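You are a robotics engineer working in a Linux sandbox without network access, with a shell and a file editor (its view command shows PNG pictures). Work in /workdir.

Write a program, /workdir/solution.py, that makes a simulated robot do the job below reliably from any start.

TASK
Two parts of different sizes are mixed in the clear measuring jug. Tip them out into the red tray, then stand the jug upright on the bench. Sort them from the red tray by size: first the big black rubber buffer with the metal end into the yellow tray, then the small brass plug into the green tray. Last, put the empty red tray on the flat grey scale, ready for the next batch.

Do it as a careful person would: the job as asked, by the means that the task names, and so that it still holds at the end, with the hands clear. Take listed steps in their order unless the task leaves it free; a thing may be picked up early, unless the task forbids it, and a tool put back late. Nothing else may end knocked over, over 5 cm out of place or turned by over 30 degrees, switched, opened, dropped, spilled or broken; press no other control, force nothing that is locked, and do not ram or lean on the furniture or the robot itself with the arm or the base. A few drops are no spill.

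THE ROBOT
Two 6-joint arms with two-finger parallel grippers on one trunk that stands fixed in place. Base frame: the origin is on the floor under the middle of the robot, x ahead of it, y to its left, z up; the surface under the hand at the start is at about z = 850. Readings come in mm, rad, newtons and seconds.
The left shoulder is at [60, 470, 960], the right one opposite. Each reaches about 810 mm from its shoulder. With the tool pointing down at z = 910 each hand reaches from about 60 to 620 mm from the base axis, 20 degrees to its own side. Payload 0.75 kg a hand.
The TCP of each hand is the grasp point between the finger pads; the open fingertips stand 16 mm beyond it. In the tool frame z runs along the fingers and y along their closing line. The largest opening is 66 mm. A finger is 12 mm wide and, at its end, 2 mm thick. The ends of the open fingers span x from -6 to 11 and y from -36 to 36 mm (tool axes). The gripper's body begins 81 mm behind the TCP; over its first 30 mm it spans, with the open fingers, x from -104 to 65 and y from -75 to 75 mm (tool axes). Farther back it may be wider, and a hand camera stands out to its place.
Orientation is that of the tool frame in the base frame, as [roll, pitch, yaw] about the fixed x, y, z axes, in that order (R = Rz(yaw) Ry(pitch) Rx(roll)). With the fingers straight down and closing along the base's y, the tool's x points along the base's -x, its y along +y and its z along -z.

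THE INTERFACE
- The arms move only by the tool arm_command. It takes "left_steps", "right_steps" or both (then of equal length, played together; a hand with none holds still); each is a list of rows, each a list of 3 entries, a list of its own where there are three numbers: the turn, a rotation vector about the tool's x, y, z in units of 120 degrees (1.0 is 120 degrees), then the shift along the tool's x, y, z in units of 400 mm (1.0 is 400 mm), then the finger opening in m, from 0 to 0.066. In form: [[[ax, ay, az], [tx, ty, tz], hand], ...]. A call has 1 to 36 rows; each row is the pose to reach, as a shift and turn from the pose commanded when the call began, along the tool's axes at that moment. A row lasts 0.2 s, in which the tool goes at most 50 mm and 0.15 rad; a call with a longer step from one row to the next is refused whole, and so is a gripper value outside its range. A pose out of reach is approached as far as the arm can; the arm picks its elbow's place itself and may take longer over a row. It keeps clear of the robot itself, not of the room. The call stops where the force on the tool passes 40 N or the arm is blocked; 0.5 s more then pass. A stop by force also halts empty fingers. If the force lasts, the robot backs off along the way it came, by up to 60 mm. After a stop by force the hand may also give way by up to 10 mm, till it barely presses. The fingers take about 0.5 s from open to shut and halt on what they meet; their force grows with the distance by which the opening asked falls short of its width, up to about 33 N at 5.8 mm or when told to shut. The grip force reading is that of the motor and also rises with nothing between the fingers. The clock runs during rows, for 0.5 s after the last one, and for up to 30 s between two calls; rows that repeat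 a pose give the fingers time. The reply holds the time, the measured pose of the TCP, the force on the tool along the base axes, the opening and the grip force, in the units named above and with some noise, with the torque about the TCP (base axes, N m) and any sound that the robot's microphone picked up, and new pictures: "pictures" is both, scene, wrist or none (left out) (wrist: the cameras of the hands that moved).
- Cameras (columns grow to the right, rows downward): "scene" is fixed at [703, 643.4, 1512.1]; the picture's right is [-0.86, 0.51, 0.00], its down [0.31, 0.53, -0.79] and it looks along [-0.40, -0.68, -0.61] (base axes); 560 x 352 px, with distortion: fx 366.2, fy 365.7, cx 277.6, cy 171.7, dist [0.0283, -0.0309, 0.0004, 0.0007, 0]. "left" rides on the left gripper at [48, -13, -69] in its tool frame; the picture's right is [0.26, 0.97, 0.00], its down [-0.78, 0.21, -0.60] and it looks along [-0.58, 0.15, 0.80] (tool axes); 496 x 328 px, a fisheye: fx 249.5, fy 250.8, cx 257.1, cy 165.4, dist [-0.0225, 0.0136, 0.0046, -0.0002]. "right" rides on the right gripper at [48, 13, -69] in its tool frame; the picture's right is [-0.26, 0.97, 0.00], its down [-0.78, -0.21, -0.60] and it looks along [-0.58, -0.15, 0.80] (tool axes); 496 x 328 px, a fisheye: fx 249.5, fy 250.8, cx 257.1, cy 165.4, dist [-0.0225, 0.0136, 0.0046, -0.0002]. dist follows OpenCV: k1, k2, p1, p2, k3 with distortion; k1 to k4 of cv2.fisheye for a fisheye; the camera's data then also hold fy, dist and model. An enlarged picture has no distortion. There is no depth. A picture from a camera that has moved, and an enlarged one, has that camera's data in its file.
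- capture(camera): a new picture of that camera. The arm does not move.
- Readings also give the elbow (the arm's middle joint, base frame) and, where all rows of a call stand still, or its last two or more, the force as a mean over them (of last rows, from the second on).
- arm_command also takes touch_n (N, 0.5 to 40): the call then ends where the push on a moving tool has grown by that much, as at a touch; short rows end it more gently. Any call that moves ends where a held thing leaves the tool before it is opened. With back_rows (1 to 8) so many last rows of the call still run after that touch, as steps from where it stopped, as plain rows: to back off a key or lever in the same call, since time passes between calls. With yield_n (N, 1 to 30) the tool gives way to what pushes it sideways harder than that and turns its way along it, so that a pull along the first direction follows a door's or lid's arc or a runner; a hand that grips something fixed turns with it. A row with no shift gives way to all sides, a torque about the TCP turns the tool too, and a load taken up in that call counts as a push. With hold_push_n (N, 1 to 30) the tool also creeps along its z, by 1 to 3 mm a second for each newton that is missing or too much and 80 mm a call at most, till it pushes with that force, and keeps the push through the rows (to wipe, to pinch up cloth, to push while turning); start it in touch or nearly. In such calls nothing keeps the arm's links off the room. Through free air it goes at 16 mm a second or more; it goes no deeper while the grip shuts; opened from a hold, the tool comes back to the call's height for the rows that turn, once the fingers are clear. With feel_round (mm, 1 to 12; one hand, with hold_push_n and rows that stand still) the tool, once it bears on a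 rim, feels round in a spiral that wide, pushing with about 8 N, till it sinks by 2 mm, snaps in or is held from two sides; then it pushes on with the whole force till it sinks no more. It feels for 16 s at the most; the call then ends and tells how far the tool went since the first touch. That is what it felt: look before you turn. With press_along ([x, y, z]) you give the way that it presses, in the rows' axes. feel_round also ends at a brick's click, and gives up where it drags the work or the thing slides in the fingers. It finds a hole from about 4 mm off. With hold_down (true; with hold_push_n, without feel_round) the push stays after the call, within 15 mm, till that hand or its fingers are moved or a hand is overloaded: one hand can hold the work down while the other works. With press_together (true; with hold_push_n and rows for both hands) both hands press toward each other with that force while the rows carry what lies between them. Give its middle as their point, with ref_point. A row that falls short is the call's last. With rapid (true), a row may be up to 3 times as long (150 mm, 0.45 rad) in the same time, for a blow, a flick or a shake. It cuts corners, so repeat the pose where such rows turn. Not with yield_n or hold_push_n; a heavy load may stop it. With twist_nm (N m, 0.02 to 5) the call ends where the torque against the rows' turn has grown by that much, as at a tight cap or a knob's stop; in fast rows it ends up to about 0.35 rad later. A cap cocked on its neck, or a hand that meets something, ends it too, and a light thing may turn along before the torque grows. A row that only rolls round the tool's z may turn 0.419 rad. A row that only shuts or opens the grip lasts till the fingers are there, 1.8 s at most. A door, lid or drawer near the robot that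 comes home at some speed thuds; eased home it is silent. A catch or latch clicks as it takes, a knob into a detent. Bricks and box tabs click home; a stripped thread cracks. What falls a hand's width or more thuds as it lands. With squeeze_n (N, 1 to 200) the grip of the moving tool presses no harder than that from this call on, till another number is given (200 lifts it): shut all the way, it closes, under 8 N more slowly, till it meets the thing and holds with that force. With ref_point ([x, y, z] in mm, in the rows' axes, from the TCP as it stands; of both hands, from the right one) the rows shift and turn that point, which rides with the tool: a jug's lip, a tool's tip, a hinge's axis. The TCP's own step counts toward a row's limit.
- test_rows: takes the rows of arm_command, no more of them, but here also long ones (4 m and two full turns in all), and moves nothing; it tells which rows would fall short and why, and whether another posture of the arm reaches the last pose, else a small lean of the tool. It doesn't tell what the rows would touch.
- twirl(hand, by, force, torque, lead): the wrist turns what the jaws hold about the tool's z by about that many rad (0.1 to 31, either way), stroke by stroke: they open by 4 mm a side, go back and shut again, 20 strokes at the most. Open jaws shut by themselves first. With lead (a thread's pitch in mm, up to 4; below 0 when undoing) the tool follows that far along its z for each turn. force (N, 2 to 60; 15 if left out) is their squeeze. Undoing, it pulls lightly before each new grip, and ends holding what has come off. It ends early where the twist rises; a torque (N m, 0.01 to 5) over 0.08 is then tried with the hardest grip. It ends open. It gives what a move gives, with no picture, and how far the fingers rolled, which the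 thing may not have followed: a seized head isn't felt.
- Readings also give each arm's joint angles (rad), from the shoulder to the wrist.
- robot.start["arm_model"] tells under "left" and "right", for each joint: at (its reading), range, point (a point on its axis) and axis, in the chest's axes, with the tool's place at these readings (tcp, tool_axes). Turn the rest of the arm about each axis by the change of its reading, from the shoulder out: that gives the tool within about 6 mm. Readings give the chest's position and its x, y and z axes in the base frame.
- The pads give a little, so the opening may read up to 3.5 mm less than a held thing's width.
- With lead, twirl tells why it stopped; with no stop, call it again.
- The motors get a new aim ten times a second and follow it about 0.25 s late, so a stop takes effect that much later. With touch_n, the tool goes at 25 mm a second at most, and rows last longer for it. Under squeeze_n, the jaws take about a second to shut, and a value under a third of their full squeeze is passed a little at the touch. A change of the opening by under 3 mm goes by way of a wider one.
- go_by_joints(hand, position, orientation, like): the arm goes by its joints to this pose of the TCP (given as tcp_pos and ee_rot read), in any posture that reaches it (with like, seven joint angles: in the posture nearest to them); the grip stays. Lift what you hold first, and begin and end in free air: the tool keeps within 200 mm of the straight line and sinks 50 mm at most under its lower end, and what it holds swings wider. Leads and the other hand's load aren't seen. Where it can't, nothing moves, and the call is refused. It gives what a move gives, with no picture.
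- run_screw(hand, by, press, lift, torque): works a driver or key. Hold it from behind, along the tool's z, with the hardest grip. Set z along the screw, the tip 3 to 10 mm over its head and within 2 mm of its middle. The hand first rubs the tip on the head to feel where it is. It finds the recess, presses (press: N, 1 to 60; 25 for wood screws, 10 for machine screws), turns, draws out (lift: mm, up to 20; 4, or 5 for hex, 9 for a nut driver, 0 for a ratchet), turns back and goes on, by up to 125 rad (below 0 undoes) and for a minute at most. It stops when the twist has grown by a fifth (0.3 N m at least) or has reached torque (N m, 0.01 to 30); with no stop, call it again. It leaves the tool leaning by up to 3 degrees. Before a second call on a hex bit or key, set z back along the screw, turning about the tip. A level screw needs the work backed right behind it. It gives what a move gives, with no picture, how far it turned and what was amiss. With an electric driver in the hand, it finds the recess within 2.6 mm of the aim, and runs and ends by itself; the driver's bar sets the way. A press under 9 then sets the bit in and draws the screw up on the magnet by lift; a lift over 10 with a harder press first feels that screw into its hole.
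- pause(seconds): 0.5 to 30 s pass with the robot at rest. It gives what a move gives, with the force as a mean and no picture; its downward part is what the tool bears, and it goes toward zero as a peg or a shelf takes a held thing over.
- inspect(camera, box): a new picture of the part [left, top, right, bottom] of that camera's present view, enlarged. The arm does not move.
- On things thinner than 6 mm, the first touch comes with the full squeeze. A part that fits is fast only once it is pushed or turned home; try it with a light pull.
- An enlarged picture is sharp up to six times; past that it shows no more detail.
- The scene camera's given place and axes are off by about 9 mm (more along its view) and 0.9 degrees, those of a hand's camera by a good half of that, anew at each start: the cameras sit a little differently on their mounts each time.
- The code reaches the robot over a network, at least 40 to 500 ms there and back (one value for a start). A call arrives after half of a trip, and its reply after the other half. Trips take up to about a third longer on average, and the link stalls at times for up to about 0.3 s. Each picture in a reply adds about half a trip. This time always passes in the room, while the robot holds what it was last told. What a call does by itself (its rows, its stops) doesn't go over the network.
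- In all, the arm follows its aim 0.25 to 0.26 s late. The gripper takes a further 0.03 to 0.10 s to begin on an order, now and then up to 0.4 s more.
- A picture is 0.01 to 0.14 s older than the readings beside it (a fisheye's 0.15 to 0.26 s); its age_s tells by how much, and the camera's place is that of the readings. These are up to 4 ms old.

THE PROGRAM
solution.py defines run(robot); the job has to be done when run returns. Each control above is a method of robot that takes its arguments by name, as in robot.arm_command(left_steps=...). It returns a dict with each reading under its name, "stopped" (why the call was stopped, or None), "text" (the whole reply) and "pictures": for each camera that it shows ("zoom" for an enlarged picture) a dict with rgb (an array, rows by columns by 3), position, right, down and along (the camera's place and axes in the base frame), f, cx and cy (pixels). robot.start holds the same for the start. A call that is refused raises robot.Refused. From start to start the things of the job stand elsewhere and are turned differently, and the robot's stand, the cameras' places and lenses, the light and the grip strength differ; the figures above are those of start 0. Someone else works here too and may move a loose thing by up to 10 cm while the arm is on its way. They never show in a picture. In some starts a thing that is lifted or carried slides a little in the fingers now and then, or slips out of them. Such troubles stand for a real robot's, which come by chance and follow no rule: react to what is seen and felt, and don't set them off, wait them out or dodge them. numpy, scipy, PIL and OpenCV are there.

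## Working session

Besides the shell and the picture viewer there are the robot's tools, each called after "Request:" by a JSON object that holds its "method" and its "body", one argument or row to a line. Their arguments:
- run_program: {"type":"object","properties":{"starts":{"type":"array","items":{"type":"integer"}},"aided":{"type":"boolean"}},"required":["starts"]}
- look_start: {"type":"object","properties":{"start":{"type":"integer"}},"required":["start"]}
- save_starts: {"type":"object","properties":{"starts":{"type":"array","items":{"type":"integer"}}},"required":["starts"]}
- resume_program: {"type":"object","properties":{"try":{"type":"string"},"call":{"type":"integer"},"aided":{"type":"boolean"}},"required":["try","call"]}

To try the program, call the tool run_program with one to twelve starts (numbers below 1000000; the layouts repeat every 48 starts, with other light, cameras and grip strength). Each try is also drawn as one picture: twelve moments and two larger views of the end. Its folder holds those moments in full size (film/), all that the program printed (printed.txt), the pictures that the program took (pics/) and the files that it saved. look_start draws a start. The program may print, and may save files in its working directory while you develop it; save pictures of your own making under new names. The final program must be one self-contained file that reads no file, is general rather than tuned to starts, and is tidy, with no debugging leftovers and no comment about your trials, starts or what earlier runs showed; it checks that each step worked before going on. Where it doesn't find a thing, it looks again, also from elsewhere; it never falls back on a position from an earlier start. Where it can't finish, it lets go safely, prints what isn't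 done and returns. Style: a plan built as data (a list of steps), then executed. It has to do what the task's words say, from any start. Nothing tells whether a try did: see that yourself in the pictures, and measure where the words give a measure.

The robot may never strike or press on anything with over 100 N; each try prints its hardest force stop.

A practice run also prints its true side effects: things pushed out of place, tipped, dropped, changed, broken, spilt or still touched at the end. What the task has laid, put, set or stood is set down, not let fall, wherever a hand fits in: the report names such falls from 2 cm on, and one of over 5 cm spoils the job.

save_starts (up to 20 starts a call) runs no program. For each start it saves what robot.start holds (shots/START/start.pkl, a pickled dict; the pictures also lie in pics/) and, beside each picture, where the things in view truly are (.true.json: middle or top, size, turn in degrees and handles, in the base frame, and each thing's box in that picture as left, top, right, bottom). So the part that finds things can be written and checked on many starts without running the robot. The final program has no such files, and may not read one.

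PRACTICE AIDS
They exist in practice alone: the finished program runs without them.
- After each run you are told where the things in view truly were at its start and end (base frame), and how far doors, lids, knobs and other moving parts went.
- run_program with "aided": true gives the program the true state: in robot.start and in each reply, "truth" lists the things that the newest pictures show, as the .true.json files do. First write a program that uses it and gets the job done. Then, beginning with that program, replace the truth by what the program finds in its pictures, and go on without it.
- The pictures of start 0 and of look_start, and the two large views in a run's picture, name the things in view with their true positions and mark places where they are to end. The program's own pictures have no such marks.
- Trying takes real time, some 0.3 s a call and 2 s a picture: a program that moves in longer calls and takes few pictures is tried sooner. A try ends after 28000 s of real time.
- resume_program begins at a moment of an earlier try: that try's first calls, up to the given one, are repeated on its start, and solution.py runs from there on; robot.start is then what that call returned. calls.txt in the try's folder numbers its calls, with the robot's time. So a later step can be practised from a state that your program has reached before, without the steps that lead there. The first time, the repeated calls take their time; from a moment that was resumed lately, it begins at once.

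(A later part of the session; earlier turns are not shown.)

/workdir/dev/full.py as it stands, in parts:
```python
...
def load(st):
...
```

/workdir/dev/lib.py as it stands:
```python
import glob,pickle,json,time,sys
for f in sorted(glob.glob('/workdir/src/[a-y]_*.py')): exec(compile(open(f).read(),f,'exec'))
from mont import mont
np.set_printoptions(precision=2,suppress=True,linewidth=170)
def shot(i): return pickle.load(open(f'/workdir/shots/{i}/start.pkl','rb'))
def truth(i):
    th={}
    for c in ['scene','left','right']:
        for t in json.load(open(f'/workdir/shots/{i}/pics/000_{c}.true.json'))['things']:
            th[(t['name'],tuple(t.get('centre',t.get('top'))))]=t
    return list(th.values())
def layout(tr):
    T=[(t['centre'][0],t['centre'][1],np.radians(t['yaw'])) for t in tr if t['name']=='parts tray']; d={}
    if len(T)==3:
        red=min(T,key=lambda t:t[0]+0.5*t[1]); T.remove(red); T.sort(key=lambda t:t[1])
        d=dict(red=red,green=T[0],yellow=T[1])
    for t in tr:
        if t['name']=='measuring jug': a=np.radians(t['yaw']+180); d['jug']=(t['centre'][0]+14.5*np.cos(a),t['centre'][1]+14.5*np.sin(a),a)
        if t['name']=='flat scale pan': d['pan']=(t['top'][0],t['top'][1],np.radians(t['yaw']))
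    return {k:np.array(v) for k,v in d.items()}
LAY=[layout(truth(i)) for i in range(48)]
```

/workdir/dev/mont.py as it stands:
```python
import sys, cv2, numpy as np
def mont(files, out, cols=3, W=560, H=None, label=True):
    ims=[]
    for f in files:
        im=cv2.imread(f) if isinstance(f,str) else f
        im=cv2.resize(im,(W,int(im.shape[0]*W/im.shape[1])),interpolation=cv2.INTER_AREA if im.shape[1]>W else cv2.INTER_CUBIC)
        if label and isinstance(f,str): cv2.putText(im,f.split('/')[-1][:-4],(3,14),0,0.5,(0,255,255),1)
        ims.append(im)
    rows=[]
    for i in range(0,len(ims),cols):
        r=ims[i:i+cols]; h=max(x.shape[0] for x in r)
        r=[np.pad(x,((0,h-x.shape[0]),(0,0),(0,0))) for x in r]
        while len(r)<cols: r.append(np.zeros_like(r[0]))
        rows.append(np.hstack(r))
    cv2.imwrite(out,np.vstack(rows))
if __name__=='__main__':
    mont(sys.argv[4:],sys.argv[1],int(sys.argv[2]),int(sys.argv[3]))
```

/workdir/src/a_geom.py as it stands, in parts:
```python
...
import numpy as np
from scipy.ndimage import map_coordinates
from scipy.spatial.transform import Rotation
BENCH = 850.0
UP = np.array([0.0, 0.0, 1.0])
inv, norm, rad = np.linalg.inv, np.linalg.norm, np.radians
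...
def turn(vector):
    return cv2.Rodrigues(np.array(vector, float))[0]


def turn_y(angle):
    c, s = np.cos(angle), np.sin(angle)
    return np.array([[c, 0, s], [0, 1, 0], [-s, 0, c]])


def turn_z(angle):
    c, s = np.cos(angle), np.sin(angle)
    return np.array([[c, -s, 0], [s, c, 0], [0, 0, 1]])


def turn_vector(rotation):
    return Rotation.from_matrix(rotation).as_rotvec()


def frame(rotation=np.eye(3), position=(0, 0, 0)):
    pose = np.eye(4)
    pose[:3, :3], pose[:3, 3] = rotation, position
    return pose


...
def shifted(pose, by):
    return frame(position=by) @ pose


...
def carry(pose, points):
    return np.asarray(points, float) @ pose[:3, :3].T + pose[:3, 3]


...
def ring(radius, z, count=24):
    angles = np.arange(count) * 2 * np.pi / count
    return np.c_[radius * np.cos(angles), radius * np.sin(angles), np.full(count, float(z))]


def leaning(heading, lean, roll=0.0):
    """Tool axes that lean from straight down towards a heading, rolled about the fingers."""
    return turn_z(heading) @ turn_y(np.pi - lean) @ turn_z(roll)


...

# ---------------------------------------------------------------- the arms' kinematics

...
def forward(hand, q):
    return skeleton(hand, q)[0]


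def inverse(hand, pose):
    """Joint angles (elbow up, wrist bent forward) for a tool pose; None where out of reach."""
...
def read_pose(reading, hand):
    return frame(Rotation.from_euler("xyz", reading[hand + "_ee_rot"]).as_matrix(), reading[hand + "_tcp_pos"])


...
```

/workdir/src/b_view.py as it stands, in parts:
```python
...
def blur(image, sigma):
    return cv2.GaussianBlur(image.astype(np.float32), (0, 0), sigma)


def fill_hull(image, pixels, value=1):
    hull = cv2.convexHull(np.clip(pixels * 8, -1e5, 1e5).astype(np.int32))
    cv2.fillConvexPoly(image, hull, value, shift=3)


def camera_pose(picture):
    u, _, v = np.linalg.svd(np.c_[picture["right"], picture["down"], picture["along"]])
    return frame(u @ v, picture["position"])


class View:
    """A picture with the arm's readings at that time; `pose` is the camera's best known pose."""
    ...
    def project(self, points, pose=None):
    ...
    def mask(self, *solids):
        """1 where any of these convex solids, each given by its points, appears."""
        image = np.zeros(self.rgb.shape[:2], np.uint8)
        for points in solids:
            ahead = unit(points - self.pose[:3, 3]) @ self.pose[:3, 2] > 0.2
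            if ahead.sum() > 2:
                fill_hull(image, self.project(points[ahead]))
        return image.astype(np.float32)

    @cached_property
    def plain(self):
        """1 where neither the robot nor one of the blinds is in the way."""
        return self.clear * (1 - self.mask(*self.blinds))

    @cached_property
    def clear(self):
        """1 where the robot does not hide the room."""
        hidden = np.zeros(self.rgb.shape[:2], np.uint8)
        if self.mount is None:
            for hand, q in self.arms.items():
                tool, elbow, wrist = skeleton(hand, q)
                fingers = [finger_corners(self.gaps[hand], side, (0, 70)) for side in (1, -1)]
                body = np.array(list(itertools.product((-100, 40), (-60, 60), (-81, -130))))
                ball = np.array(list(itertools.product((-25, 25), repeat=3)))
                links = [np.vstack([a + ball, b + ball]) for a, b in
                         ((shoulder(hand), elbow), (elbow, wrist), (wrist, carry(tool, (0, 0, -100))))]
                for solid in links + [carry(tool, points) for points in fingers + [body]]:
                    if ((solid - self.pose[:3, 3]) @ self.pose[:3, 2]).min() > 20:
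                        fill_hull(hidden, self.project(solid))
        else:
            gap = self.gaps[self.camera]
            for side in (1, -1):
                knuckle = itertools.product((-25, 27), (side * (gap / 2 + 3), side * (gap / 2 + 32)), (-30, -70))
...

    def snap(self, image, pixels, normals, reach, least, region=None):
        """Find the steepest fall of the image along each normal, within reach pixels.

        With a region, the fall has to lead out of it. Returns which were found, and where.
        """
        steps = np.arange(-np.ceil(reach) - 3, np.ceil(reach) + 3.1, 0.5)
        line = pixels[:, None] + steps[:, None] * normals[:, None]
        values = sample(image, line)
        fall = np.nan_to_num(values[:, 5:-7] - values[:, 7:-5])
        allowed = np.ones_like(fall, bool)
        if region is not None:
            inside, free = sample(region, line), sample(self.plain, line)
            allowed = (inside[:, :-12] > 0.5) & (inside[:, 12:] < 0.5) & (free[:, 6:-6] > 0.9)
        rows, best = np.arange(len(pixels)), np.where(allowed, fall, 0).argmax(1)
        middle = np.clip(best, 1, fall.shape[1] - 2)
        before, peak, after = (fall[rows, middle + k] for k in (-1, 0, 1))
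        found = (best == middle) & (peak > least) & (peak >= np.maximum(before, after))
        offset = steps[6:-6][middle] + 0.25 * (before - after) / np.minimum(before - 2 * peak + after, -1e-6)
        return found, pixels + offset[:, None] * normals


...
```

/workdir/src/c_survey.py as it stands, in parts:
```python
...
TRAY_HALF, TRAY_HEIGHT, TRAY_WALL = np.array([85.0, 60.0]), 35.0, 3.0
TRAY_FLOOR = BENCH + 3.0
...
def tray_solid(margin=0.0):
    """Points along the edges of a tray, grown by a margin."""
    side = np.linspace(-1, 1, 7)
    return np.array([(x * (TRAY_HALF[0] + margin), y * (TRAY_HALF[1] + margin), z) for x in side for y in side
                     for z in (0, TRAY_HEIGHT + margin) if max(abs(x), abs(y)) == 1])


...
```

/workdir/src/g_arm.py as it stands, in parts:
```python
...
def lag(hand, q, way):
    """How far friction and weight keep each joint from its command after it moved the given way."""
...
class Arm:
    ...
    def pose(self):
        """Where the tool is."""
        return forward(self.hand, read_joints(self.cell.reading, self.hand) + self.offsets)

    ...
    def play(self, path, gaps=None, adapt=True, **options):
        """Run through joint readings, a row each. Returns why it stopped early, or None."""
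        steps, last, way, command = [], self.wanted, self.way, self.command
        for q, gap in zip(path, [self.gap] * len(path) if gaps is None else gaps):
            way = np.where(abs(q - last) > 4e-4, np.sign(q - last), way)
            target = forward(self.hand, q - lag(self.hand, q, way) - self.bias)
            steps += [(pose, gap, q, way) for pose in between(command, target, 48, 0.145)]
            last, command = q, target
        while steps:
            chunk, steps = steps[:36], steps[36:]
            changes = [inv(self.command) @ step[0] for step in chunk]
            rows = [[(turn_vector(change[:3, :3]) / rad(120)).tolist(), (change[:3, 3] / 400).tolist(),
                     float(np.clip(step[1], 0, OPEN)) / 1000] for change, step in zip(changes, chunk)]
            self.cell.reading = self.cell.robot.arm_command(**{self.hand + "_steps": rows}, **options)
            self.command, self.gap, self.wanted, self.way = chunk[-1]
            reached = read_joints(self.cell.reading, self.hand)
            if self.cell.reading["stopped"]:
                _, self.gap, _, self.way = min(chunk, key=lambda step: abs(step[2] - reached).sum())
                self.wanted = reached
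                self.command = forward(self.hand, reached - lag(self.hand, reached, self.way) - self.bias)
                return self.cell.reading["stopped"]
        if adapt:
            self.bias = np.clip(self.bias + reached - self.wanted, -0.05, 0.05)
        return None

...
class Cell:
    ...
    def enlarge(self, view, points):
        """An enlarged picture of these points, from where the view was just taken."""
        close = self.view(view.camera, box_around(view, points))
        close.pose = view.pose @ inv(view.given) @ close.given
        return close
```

```bash
cd /workdir/dev; cat > t7.py <<'E'
from lib import *
def jac(h,q):
    P=forward(h,q); J=np.zeros((6,6))
    for i in range(6):
        d=np.zeros(6); d[i]=1e-5; Q=forward(h,q+d); J[:3,i]=(Q[:3,3]-P[:3,3])/1e-5/1000; J[3:,i]=turn_vector(Q[:3,:3]@P[:3,:3].T)/1e-5
    return J
if __name__=='__main__':
  for k in (4,42):
    LOG,JL,K=pickle.load(open(f'../runs/008_start{k}/log.pkl','rb'))
    for j in JL:
        r=LOG[j['call']][2]; h=j['h']
        if h=='left' and 17<j['call']<40:
            F=np.r_[r[h+'_ft_force'],r[h+'_wrist_torque']]; q=j['q']
            print(k,j['call'],q,'F',F[:3].round(0),'tau',jac(h,q).T@F,j['way'].astype(int),'STOP' if j['stop'] else '')
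E
python t7.py
```

```text
4 20 [ 1.51  0.25  1.92 -1.19  1.22 -1.03] F [ 0. -4.  5.] tau [ 0.6  -1.98 -2.27 -0.89 -0.26  0.02] [-1  1  1 -1 -1  1] 
4 21 [ 1.41  0.3   1.93 -1.26  1.14 -1.01] F [-4. 11.  4.] tau [-1.59 -1.22  2.48  1.    2.38  0.01] [-1  1 -1 -1 -1  1] 
4 22 [ 1.35  0.34  1.91 -1.31  1.08 -0.99] F [-6. 11.  2.] tau [-1.04 -0.33  3.13  1.38  2.12  0.04] [-1  1 -1 -1 -1  1] 
4 23 [ 1.35  0.34  1.9  -1.3   1.08 -1.  ] F [-5.  6.  3.] tau [-0.11 -1.01  1.29  0.54  1.44 -0.05] [-1  1 -1 -1 -1  1] 
4 24 [ 1.34  0.23  1.82 -1.19  1.14 -1.21] F [  1.   1. -13.] tau [-0.26  5.23  3.76  1.86 -1.03  0.25] [-1 -1 -1  1  1 -1] 
4 26 [ 1.51  0.76  0.9  -1.36  0.68 -0.5 ] F [-2. 28. -6.] tau [-3.99  0.87  4.52  1.15  4.12  0.09] [ 1  1 -1 -1 -1  1] 
4 29 [ 1.5   0.76  1.01 -1.48  0.62 -0.29] F [ 0. 23. -4.] tau [-3.59  1.2   4.24  0.86  2.69 -0.11] [-1 -1  1 -1 -1  1] STOP
4 31 [ 1.36  0.46  1.82 -2.58  1.09  1.68] F [ 1. -7.  3.] tau [ 0.92 -0.52 -1.77 -0.62 -0.54 -0.08] [-1  1  1 -1  1  1] 
4 34 [ 1.35  0.21  1.83 -1.22  1.17 -1.17] F [  4. -17.  -4.] tau [ 3.19  2.3  -2.94 -0.7  -3.5   0.17] [-1 -1  1 -1  1 -1] 
4 36 [ 1.34  0.29  1.87 -1.26  1.11 -1.08] F [ 0. -4.  5.] tau [ 0.65 -2.11 -2.48 -0.86 -0.03  0.13] [-1  1  1 -1 -1  1] 
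4 37 [ 1.34  0.34  1.9  -1.31  1.08 -1.01] F [ 1. -4.  7.] tau [ 0.58 -2.91 -2.98 -1.2   0.22 -0.05] [-1  1  1 -1 -1  1] 
4 38 [ 1.34  0.34  1.9  -1.31  1.08 -1.01] F [-0.  3. -0.] tau [-0.63  0.19  0.94  0.26  0.34 -0.02] [-1  1  1 -1 -1  1] 
4 39 [ 1.5   0.26  1.9  -1.19  1.23 -1.05] F [  2.   1. -10.] tau [-0.72  3.68  2.61  1.22 -0.91 -0.01] [ 1 -1 -1  1  1 -1] 
42 20 [ 1.4   0.36  1.72 -1.21  1.15 -1.12] F [-2. -1.  5.] tau [ 0.46 -2.29 -1.55 -0.62  0.52  0.02] [-1  1  1 -1 -1  1] 
42 21 [ 1.32  0.42  1.71 -1.26  1.07 -1.1 ] F [-4. 12.  2.] tau [-2.09 -0.67  2.87  1.03  2.57  0.01] [-1  1 -1 -1 -1  1] 
42 22 [ 1.26  0.47  1.67 -1.29  1.02 -1.1 ] F [-6. 12.  4.] tau [-1.47 -1.49  2.32  0.88  2.58  0.03] [-1  1 -1 -1 -1  1] 
42 23 [ 1.26  0.47  1.67 -1.3   1.02 -1.1 ] F [-2. -2.  5.] tau [ 0.98 -2.23 -1.79 -0.52  0.28  0.06] [-1  1 -1 -1 -1  1] 
42 24 [ 1.25  0.38  1.6  -1.19  1.09 -1.28] F [  1.  -0. -12.] tau [ 0.11  5.32  3.27  1.83 -1.07  0.34] [-1 -1 -1  1  1 -1] 
42 26 [ 1.35  0.9   0.88 -2.41  0.44  0.26] F [-9. 24. -1.] tau [ 0.71 -1.97  1.3   0.37  1.21  0.16] [ 1  1 -1 -1 -1  1] 
42 29 [ 1.33  0.9   1.04 -2.61  0.62  0.63] F [-4. 19. -3.] tau [-1.55  0.65  2.61  0.47  0.89 -0.17] [-1 -1  1 -1  1  1] STOP
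42 31 [ 1.27  0.85  1.35 -2.66  1.38  1.52] F [ 2. -3.  4.] tau [ 0.01 -1.67 -1.16 -0.51 -0.42 -0.13] [-1  1  1  1  1  1] 
42 34 [ 1.26  0.37  1.6  -1.19  1.1  -1.29] F [ 1. -3.  2.] tau [ 0.76 -0.89 -1.55 -0.6  -0.96  0.09] [-1  1  1  1  1 -1] 
42 36 [ 1.26  0.43  1.65 -1.26  1.05 -1.18] F [-0. -2.  3.] tau [ 0.3  -1.55 -1.34 -0.34  0.21  0.19] [-1  1  1 -1 -1  1] 
42 37 [ 1.26  0.47  1.68 -1.31  1.02 -1.11] F [ 0. -2.  6.] tau [ 0.26 -2.95 -2.35 -0.99  0.51 -0.08] [-1  1  1 -1 -1  1] 
42 38 [ 1.26  0.47  1.68 -1.31  1.02 -1.11] F [-3.  9.  3.] tau [-1.52 -1.48  1.43  0.26  1.71 -0.09] [-1  1  1 -1 -1  1] 
42 39 [ 1.4   0.37  1.72 -1.23  1.15 -1.13] F [  3. -16.  -5.] tau [ 3.08  2.19 -2.82 -0.82 -3.53  0.01] [ 1 -1  1  1  1 -1] 
```

```bash
cd /workdir/dev; cat >> lib.py <<'E'
def kept(run):
    K=pickle.load(open(f'/workdir/runs/{run}/log.pkl','rb'))[2]; out={}
    for k in K:
        v=View.__new__(View); v.camera,v.picture,v.rgb=k['camera'],k['picture'],k['picture']['rgb']; v.given=camera_pose(v.picture); v.pose=k['pose']; v.focal=v.picture['f']
        v.arms,v.gaps,v.mount,v.blinds=k['arms'],k['gaps'],k['mount'],k['blinds']; v.truth=k['truth']; v.trays=k['trays']; v.call=k['call']; out[k['tag']]=v
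    return out
def bgr(v): return v.rgb[...,::-1].copy()
E
cat > t8.py <<'E'
from lib import *
ims=[]
for k in (0,4,6,19,31,42):
    K=kept(f'008_start{k}'); ims+=[bgr(K[t]) for t in ('parts0z','parts1z')]
mont(ims,'m.png',4,400)
E
python t8.py
```

```text
(no output)
```

View /workdir/dev/m.png

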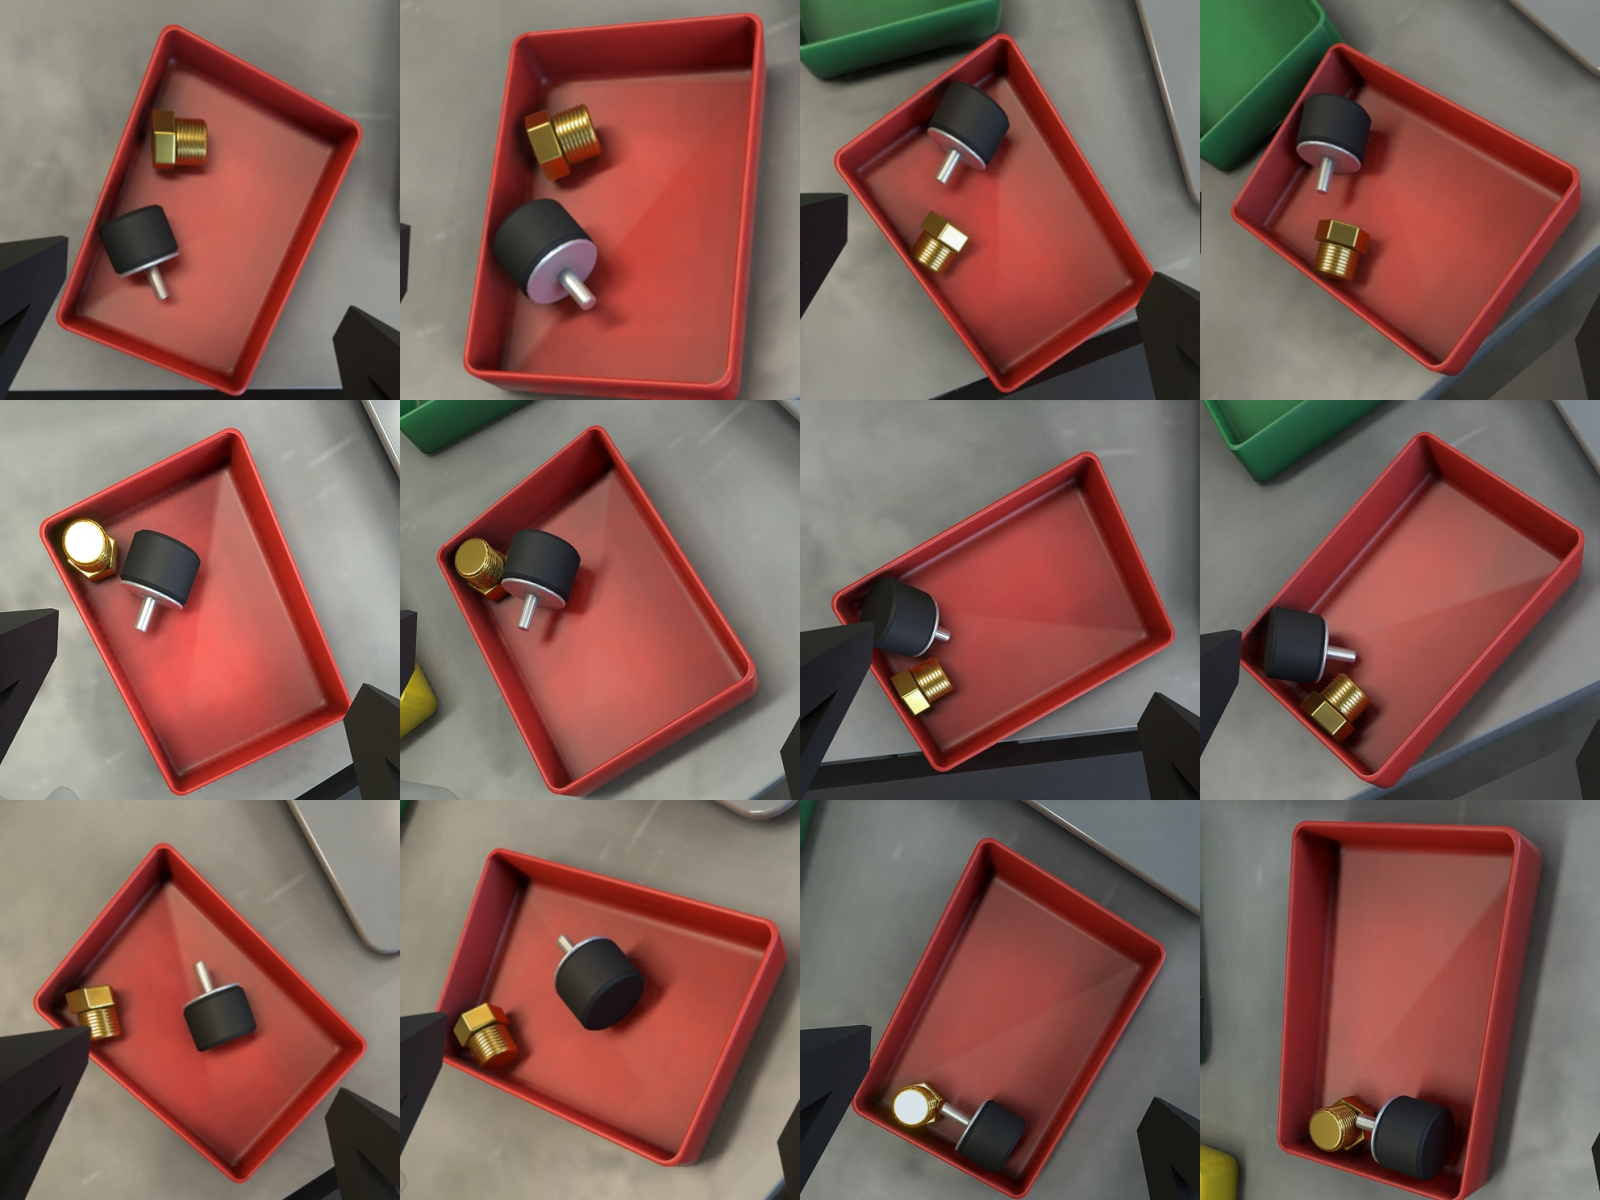

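```bash
cd /workdir/dev; cat > t7.py <<'E'
from lib import *
for k in (4,42,19):
    LOG,JL,K=pickle.load(open(f'../runs/008_start{k}/log.pkl','rb'))
    for j in JL:
        r=LOG[j['call']][2]; h=j['h']
        if h=='left' and 21<j['call']<47:
            qc=inverse(h,j['cmd']); res=j['q']-qc-lag(h,j['q'],j['way'])
            print(k,j['call'],'resid mrad',(res*1000).round(0).astype(int),'way',j['way'].astype(int),'tcp',(forward(h,j['q'])[:3,3]-forward(h,j['q']-res)[:3,3]).round(0), ('STOP cmd-meas '+str((j['cmd'][:3,3]-read_pose(r,h)[:3,3]).round(1))) if j['stop'] else '')
E
python t7.py; python -c "import mujoco" ; python -c "import pybullet"
```

```text
4 22 resid mrad [ 5 -5  2 -8  5  5] way [-1  1 -1 -1 -1  1] tcp [-1. -1.  3.] 
4 23 resid mrad [ 2 -2 -4 -6  4  1] way [-1  1 -1 -1 -1  1] tcp [-0. -2.  3.] 
4 24 resid mrad [ 0  9  6  5 -3 13] way [-1 -1 -1  1  1 -1] tcp [-1.  1. -7.] 
4 26 resid mrad [  3  14  -5  13  10 -18] way [ 1  1 -1 -1 -1  1] tcp [-1. -1. -9.] 
4 29 resid mrad [  3  14  -5  13  10 -18] way [-1 -1  1 -1 -1  1] tcp [-1. -1. -9.] STOP cmd-meas [ 0.6  4.4 31.6]
4 31 resid mrad [ 14  36 -13  21   0 -29] way [-1  1  1 -1  1  1] tcp [ -4.  -7. -17.] 
4 34 resid mrad [15 29 -1  8 18 18] way [-1 -1  1 -1  1 -1] tcp [ -5.  -2. -12.] 
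4 36 resid mrad [13 27 -7 11 22 18] way [-1  1  1 -1 -1  1] tcp [ -4.  -1. -10.] 
4 37 resid mrad [11 23 -8  5 20  6] way [-1  1  1 -1 -1  1] tcp [-3. -1. -7.] 
4 38 resid mrad [11 23 -8  5 20  6] way [-1  1  1 -1 -1  1] tcp [-3. -1. -7.] 
4 39 resid mrad [12 40 -8  8 17  9] way [ 1 -1 -1  1  1 -1] tcp [ -4.  -1. -13.] 
4 40 resid mrad [ 11  38 -12  11  18   3] way [ 1 -1 -1  1  1 -1] tcp [ -4.  -2. -12.] 
4 42 resid mrad [13 30  0  6 14  7] way [ 1 -1 -1  1  1 -1] tcp [ -5.  -4. -12.] 
4 43 resid mrad [ 14  21   6 -14   2  20] way [-1  1 -1  1 -1 -1] tcp [ -5.  -3. -13.] 
4 46 resid mrad [  9  36 -24   3  19   7] way [ 1 -1  1 -1  1 -1] tcp [ -5.  -5. -11.] 
42 22 resid mrad [  4 -10  -3   2   3  -1] way [-1  1 -1 -1 -1  1] tcp [-1. -2.  6.] 
42 23 resid mrad [ 4 -8 -8 -1  3 -1] way [-1  1 -1 -1 -1  1] tcp [-1. -3.  7.] 
42 24 resid mrad [-1  6 13  7 -1 25] way [-1 -1 -1  1  1 -1] tcp [-1.  3. -8.] 
42 26 resid mrad [  1  11  -3   5 -14  -5] way [ 1  1 -1 -1 -1  1] tcp [-2. -3. -9.] 
42 29 resid mrad [  1  11  -3   5 -14  -5] way [-1 -1  1 -1  1  1] tcp [-1. -2. -9.] STOP cmd-meas [ 0.9  6.1 35. ]
42 31 resid mrad [  7  35 -18   1 -16 -12] way [-1  1  1  1  1  1] tcp [ -2.  -8. -18.] 
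42 34 resid mrad [ 5 36 -9  9 -8  6] way [-1  1  1  1  1 -1] tcp [ -2.  -6. -16.] 
42 36 resid mrad [  3  30 -12  11   0   4] way [-1  1  1 -1 -1  1] tcp [ -1.  -4. -13.] 
42 37 resid mrad [  4  23 -10  -3  -2 -10] way [-1  1  1 -1 -1  1] tcp [-1. -4. -8.] 
42 38 resid mrad [  4  28 -10   3  -2  -6] way [-1  1  1 -1 -1  1] tcp [ -1.  -3. -12.] 
42 39 resid mrad [ 5 32 -4  4 -4  0] way [ 1 -1  1  1  1 -1] tcp [ -2.  -3. -14.] 
42 40 resid mrad [ 6 28  2  2 -2 -4] way [ 1 -1  1  1  1 -1] tcp [ -3.  -2. -14.] 
42 42 resid mrad [ -1  28   0   9 -18  -4] way [ 1 -1 -1  1  1 -1] tcp [  0.  -8. -14.] 
42 44 resid mrad [  7  43 -34   1  11  -4] way [-1  1 -1  1 -1  1] tcp [ -1.  -7. -15.] 
19 22 resid mrad [ 3 -6  4 -6  4  7] way [-1  1 -1 -1 -1  1] tcp [-1.  0.  2.] 
19 23 resid mrad [ 0 -2  1 -9  1 13] way [-1  1 -1 -1 -1  1] tcp [ 1. -0.  2.] 
19 24 resid mrad [-1 14  0  9  2 14] way [-1 -1 -1  1  1 -1] tcp [-0.  1. -7.] 
19 26 resid mrad [ 2  3 17 -2  5  2] way [ 1  1 -1 -1 -1  1] tcp [-1.  2. -9.] 
19 29 resid mrad [  3  23   2   8   1 -20] way [-1 -1  1 -1  1  1] tcp [ -1.  -2. -16.] 
19 31 resid mrad [-1  9  0 -5 -2 -9] way [-1  1  1 -1  1  1] tcp [-0. -2. -5.] 
19 34 resid mrad [-1 12 -2  3 -4  5] way [-1  1  1 -1  1 -1] tcp [ 0. -1. -5.] 
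19 36 resid mrad [-2 -7  4 -1  0 14] way [-1  1  1 -1 -1  1] tcp [0. 1. 2.] 
19 37 resid mrad [-2 -7 -3 -4  2 -5] way [-1  1  1 -1 -1  1] tcp [ 1. -1.  4.] 
19 38 resid mrad [-2 -4 -1 -2  2  4] way [-1  1  1 -1 -1  1] tcp [1. 0. 2.] 
19 39 resid mrad [-1  8  1 -5  6  4] way [ 1 -1 -1  1  1 -1] tcp [ 1.  1. -2.] 
19 40 resid mrad [ 0  8 -1  1  9 -6] way [ 1 -1 -1  1  1 -1] tcp [ 0.  1. -2.] 
19 42 resid mrad [ 6 10 -4 -1  9  2] way [ 1 -1 -1  1  1 -1] tcp [-2. -1. -2.] 
19 43 resid mrad [ 5 -4 -3 -6  8  1] way [-1  1 -1  1 -1 -1] tcp [-1.  1.  3.] 
19 46 resid mrad [ 4 -1 -1 -7  0  5] way [ 1  1  1 -1  1 -1] tcp [-1. -1.  2.] Traceback (most recent call last):
  File "<string>", line 1, in <module>
    import pybullet
ModuleNotFoundError: No module named 'pybullet'
```

```bash
cd /tmp; python -c "import mujoco; print(mujoco.__version__)"; pip list 2>/dev/null | head -60 | tr -s ' ' | tr '\n' ';'
```

```text
3.10.0
```

```bash
cd /workdir; sed -i 's/lag(self.hand, reached, self.way) - self.bias)/lag(self.hand, reached, 0) - self.bias)/' src/g_arm.py; cd dev; cat > t8.py <<'E'
from lib import *
ims=[]
for k,t in ((0,'parts1z'),(6,'parts0z'),(19,'parts2z'),(42,'parts1z')):
    K=kept(f'008_start{k}'); v=K[t]; tr={x['name']:x for x in v.truth}
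    c=(np.array(tr['rubber buffer']['centre'])+tr['brass plug']['centre'])/2; p=v.project(c+[6,0,0]).astype(int); sl=np.s_[max(p[1]-120,0):p[1]+120,max(p[0]-120,0):p[0]+120]
    r,g,b=np.moveaxis(blur(v.colour,0.8),2,0); tot=r+g+b+40
    G=lambda x:cv2.cvtColor(np.clip(x,0,255).astype(np.uint8),cv2.COLOR_GRAY2BGR)
    row=[bgr(v),G((r-g)/tot*600+30),G((g-b)/tot*1000+60),G((g-b)/(r-b+15)*300+30)]
    ims+=[cv2.resize(x[sl],(400,400)) for x in row]; print(v.focal/norm(c-v.pose[:3,3]))
    print([ (x['name'],x['size']) for x in v.truth if x['name'] in('rubber buffer','brass plug')])
mont(ims,'m.png',4,380)
E
python t8.py
```

```text
2.5192531027244436
[('rubber buffer', [40.0, 40.0, 50.0]), ('brass plug', [31.0, 27.0, 30.0])]
1.9877022479006399
[('rubber buffer', [40.0, 40.0, 50.0]), ('brass plug', [31.0, 27.0, 30.0])]
2.28050067618062
[('rubber buffer', [40.0, 40.0, 50.0]), ('brass plug', [31.0, 27.0, 30.0])]
2.2441450796577223
[('rubber buffer', [40.0, 40.0, 50.0]), ('brass plug', [31.0, 27.0, 30.0])]
```

View /workdir/dev/m.png

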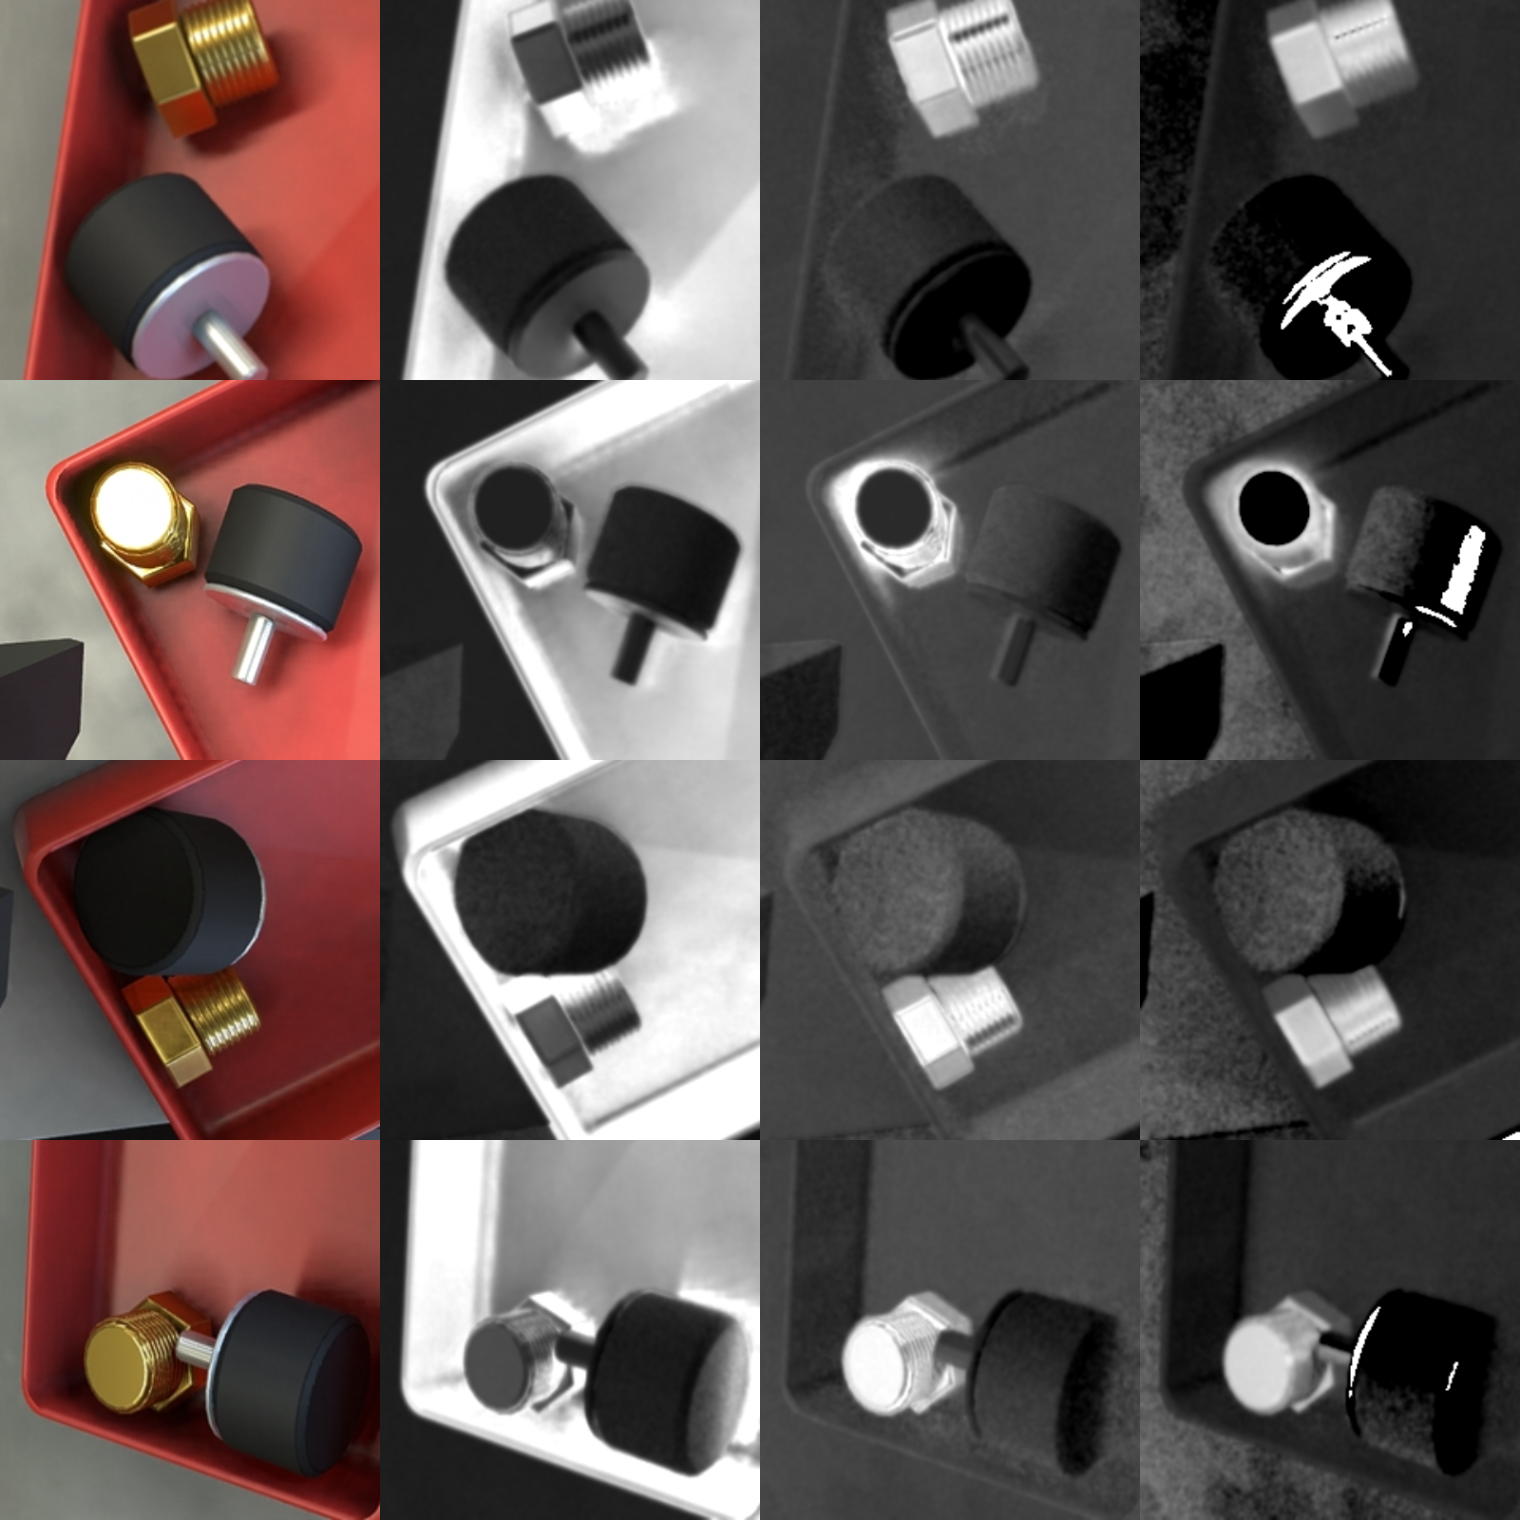

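```bash
cd /workdir; python - <<'E'
p='src/a_geom.py'; s=open(p).read()
s=s.replace('''def leaning(''','''def cylinder(radius, low, high, count=24):
    return np.vstack([ring(radius, low, count), ring(radius, high, count)])


def leaning(''')
s=s.replace('''# ---------------------------------------------------------------- the arms' kinematics''','''def climb(score, at, steps, halvings=3):
    """Go uphill by ever smaller steps along each axis. Returns the score and the place reached."""
    at, best = np.array(at, float), score(np.array(at, float))
    moves = [sign * step for step in np.diag(steps) if step.any() for sign in (1, -1)]
    for size in 0.5 ** np.arange(halvings + 1):
        for _ in range(12):
            before = best
            for move in moves:
                value = score(at + size * move)
                if value > best:
                    at, best = at + size * move, value
            if best == before:
                break
    return best, at


# ---------------------------------------------------------------- the arms' kinematics''')
open(p,'w').write(s)
p='src/b_view.py'; s=open(p).read()
a=s.index('    @cached_property\n    def colour'); b=s.index('    @cached_property\n    def brightness')
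s=s[:a]+'''    @cached_property
    def grey(self):
        """The colour of the picture's bright, dull parts, which are mostly the bench."""
        rgb = self.rgb.astype(np.float32)
        total = rgb.sum(2)
        dull = (total > 240) & (rgb.max(2) < 250) & (np.ptp(rgb, axis=2) < 0.11 * total)
        return np.median(rgb[dull], axis=0) if dull.mean() > 0.01 else np.full(3, 120, np.float32)

    @cached_property
    def colour(self):
        """The picture without its colour cast."""
        return self.rgb * (self.grey.mean() / self.grey)

'''+s[b:]
s=s.replace('''    def snap(self''','''    @cached_property
    def materials(self):
        """For each material of the parts: from -1 where it is not, by 0 where unsure, to 1 where it is."""
        red, green, blue = np.moveaxis(blur(self.colour, 0.8), 2, 0)
        total = red + green + blue + 40
        light = (total - 40) / self.grey.sum()
        brass = np.minimum(((green - blue) / total - 0.07) / 0.02, (red - 0.9 * green) / 5).clip(-1, 1)
        brass[binary_fill_holes(brass > 0) & (light > 1.2)] = 1
        dull = ((0.1 - abs(red - green) / total) / 0.03).clip(-1, 1)
        dark = ((0.6 - light) / 0.1).clip(-1, 1)
        other = np.maximum(brass, 0)
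        return {"brass": np.where(np.minimum(dull, dark) > 0, -0.3, brass) * self.clear,
                "rubber": np.minimum(dull, dark) * (1 - other) * self.clear,
                "metal": np.minimum(dull, -0.5 * dark + 0.5) * (1 - other) * self.clear}

    def snap(self''')
open(p,'w').write(s)
p='src/a_geom.py'; s=open(p).read()
s=s.replace("from scipy.ndimage import map_coordinates","from scipy.ndimage import binary_fill_holes, map_coordinates")
open(p,'w').write(s)
p='src/g_arm.py'; s=open(p).read()
s=s.replace("        close.pose = view.pose @ inv(view.given) @ close.given\n","        close.pose, close.grey = view.pose @ inv(view.given) @ close.given, view.grey\n")
open(p,'w').write(s)
E
cat > src/d_parts.py <<'E'
# ---------------------------------------------------------------- finding the parts

PARTS = {"buffer": [("rubber", cylinder(20, -25, 3)), ("metal", cylinder(19, 3, 5)), ("metal", cylinder(4, 5, 25, 12))],
         "plug": [("brass", cylinder(15.6, -15, -3, 6)), ("brass", cylinder(12, -3, 15))]}
PART_POINTS = {name: np.vstack([points for _, points in solids]) for name, solids in PARTS.items()}


def resting(name, axes, place, floor):
    """A part's pose with these axes, over a place (x, y) and touching a floor."""
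    return frame(axes, (place[0], place[1], floor - (PART_POINTS[name] @ axes[2]).min()))


def part_evidence(view, trays):
    """A view's materials, without what the trays hide or mimic."""
    inside = view.mask(*(carry(pose, tray_solid(-TRAY_WALL) + TRAY_WALL * UP)[1::2] for pose in trays.values()))
    outside = view.mask(*(carry(pose, tray_solid()) for pose in trays.values())) * (1 - inside)
    yellow = view.mask(*(carry(pose, tray_solid(3)) for name, pose in trays.items() if name == "yellow"))
    evidence = {name: np.where((outside > 0) & (image < 0), 0.3 * image, image) for name, image in view.materials.items()}
    evidence["brass"] = np.where(yellow > 0, -0.1, evidence["brass"])
    evidence["metal"] = np.where(inside > 0, evidence["metal"], np.minimum(evidence["metal"], 0))
    return evidence


def part_match(view, evidence, name, pose):
    """How much (mm2) of a part's silhouette looks as it should, less what does not; and its whole area."""
    eye = (view.pose[:3, 3] - pose[:3, 3]) @ pose[:3, :3]
    pixels = view.project(carry(pose, PART_POINTS[name]))
    low = np.maximum(pixels.min(0), 0).astype(int)
    high = np.minimum(pixels.max(0) + 2, view.rgb.shape[1::-1]).astype(int)
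    if (high <= low).any():
        return 0.0, 0.0
    labels, first = np.zeros((high - low)[::-1], np.uint8), np.cumsum([0] + [len(s[1]) for s in PARTS[name]])
    for k in sorted(range(len(PARTS[name])), key=lambda k: -abs(eye[2] - PARTS[name][k][1][:, 2].mean())):
        fill_hull(labels, pixels[first[k]:first[k + 1]] - low, k + 1)
    match = sum(evidence[material][low[1]:high[1], low[0]:high[0]][labels == k + 1].sum()
                for k, (material, _) in enumerate(PARTS[name]))
    pixel_area = eye @ eye / view.focal ** 2
    return match * pixel_area, np.count_nonzero(labels) * pixel_area


def spot_part(views, trays, name, middle, reach):
    """Places (x, y) within reach of a middle where something like the part shows, the best first."""
    cell, radius = 2.0, {"buffer": 19, "plug": 14}[name]
    corner, shape = middle[:2] - reach - 40, (int(reach + 40),) * 2
    plan = sum(view.plan(part_evidence(view, trays)[PARTS[name][0][0]].clip(0), corner, shape, cell, TRAY_FLOOR + radius)
               for view in views) / len(views)
    grid = np.stack(np.mgrid[:shape[0], :shape[1]], axis=-1) * cell + corner
    score = (blur(plan, 0.5 * radius / cell) - blur(plan, 1.5 * radius / cell)) * (norm(grid - middle[:2], axis=2) < reach)
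    peaks = (score == cv2.dilate(score, np.ones((15, 15), np.uint8))) & (score > 0.15)
    return list(grid[peaks][np.argsort(-score[peaks])])


def fit_part(views, trays, name, place, known=None):
    """A part's pose near a place, and how well (up to 1) the views bear it out."""
    evidence = [part_evidence(view, trays) for view in views]
    floor = floor_at(trays, place)

    def pose_of(axes, values):
        return shifted(resting(name, axes @ turn(values[3:]), values, floor), abs(values[2]) * UP)

    def score(axes, values):
        pose = pose_of(axes, values)
        return np.mean([part_match(*pair, name, pose)[0] for pair in zip(views, evidence)]) - 8 * abs(values[2])

    tries = [turn_z(azimuth) @ turn_y(rad(tilt)) for tilt, count in ((0, 1), (180, 1), (90, 12), (60, 6), (125, 6))
             for azimuth in np.arange(count) * 2 * np.pi / count] if known is None else [known[:3, :3]]
    start = np.r_[place[:2], 0, 0, 0, 0]
    rough = [(*climb(lambda v: score(axes, v), start, (4, 4, 0, 0, 0, 0), 1), axes) for axes in tries]
    fine = [(*climb(lambda v: score(axes, v), values, (2, 2, 2, 0.16, 0.16, 0.4 * (name == "plug"))), axes)
            for _, values, axes in sorted(rough, key=lambda item: -item[0])[:4]]
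    _, values, axes = max(fine, key=lambda item: item[0])
    pose = pose_of(axes, values)
    match, area = np.sum([part_match(*pair, name, pose) for pair in zip(views, evidence)], axis=0)
    return pose, match / max(area, 1)


def depth_in(tray, place):
    """How far a place lies inside a tray's inner walls; below 0 outside them."""
    return (TRAY_HALF - TRAY_WALL - abs(carry(inv(tray), np.r_[place[:2], BENCH])[:2])).min()


def floor_at(trays, place):
    return TRAY_FLOOR if any(depth_in(pose, place) > 0 for pose in trays.values()) else BENCH


E
cat > dev/t9.py <<'E'
from lib import *
ims=[]
TN={'buffer':'rubber buffer','plug':'brass plug'}
def draw(v,poses):
    im=bgr(v)
    for n,P in poses.items():
        for _,pts in PARTS[n]: cv2.polylines(im,[cv2.convexHull((v.project(carry(P,pts))*8).astype(np.int32))],True,(255,255,0),1,cv2.LINE_AA,3)
    return im
if __name__=='__main__':
  for k in (0,4,6,19,31,42):
    K=kept(f'008_start{k}'); V=[K[f'parts{i}z'] for i in range(3) if f'parts{i}z' in K]
    for i,v in enumerate(V): v.grey=K[f'parts{i}'].grey
    T=V[-1].trays; tr={x['name']:x for v in V for x in v.truth}; red=min((x for x in V[0].truth if x['name']=='parts tray'),key=lambda x:norm(x['centre'][:2]-T['red'][:2,3]))
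    off=np.r_[T['red'][:2,3]-red['centre'][:2],0]; poses={}
    for n in PARTS:
        t0=time.time(); sp=spot_part(V,T,n,T['red'][:3,3],110); P,q=fit_part(V,T,n,sp[0]); poses[n]=P
        print(k,n,len(sp),'q %.2f'%q,'err',P[:3,3]-off-tr[TN[n]]['centre'],'tilt %.0f'%np.degrees(np.arccos(P[2,2])),tr[TN[n]]['tilt'],'%.1fs'%(time.time()-t0),V[0].grey)
    for v in V[1:]:
        p=v.project((poses['buffer'][:3,3]+poses['plug'][:3,3])/2).astype(int).clip(130,365); ims.append(draw(v,poses)[p[1]-130:p[1]+130,p[0]-130:p[0]+130])
  mont(ims,'m.png',4,380)
E
cd dev; python t9.py
```

```text
0 buffer 5 q 0.67 err [-2.5   0.25 -0.9 ] tilt 92 90 1.7s [177. 178. 169.]
0 plug 1 q 0.39 err [-2.25 -0.75 -0.5 ] tilt 94 95 1.3s [177. 178. 169.]
4 buffer 5 q 0.59 err [ 1.   -2.25 -0.84] tilt 102 90 1.6s [146. 148. 143.]
4 plug 1 q 0.68 err [-0.75  0.5  -0.71] tilt 94 93 1.1s [146. 148. 143.]
6 buffer 2 q 0.67 err [ 0.75 -0.75 -0.79] tilt 98 90 1.7s [202. 207. 198.]
6 plug 1 q 0.61 err [-0.5   0.25 -0.1 ] tilt 3 0 0.9s [202. 207. 198.]
19 buffer 3 q 0.76 err [-1.   -0.25 -0.57] tilt 125 126 1.4s [165. 170. 169.]
19 plug 1 q 0.73 err [-1.25 -0.    0.18] tilt 97 95 1.1s [165. 170. 169.]
31 buffer 3 q 0.59 err [-0.25  0.75 -1.05] tilt 90 90 1.7s [203. 197. 182.]
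31 plug 1 q 0.45 err [-0.5   0.5  -0.51] tilt 93 95 1.2s [203. 197. 182.]
42 buffer 3 q 0.50 err [-0.75  4.75 -1.  ] tilt 90 90 1.7s [142. 150. 147.]
42 plug 1 q 0.60 err [-0.25  5.75  0.29] tilt 6 0 1.1s [142. 150. 147.]
```

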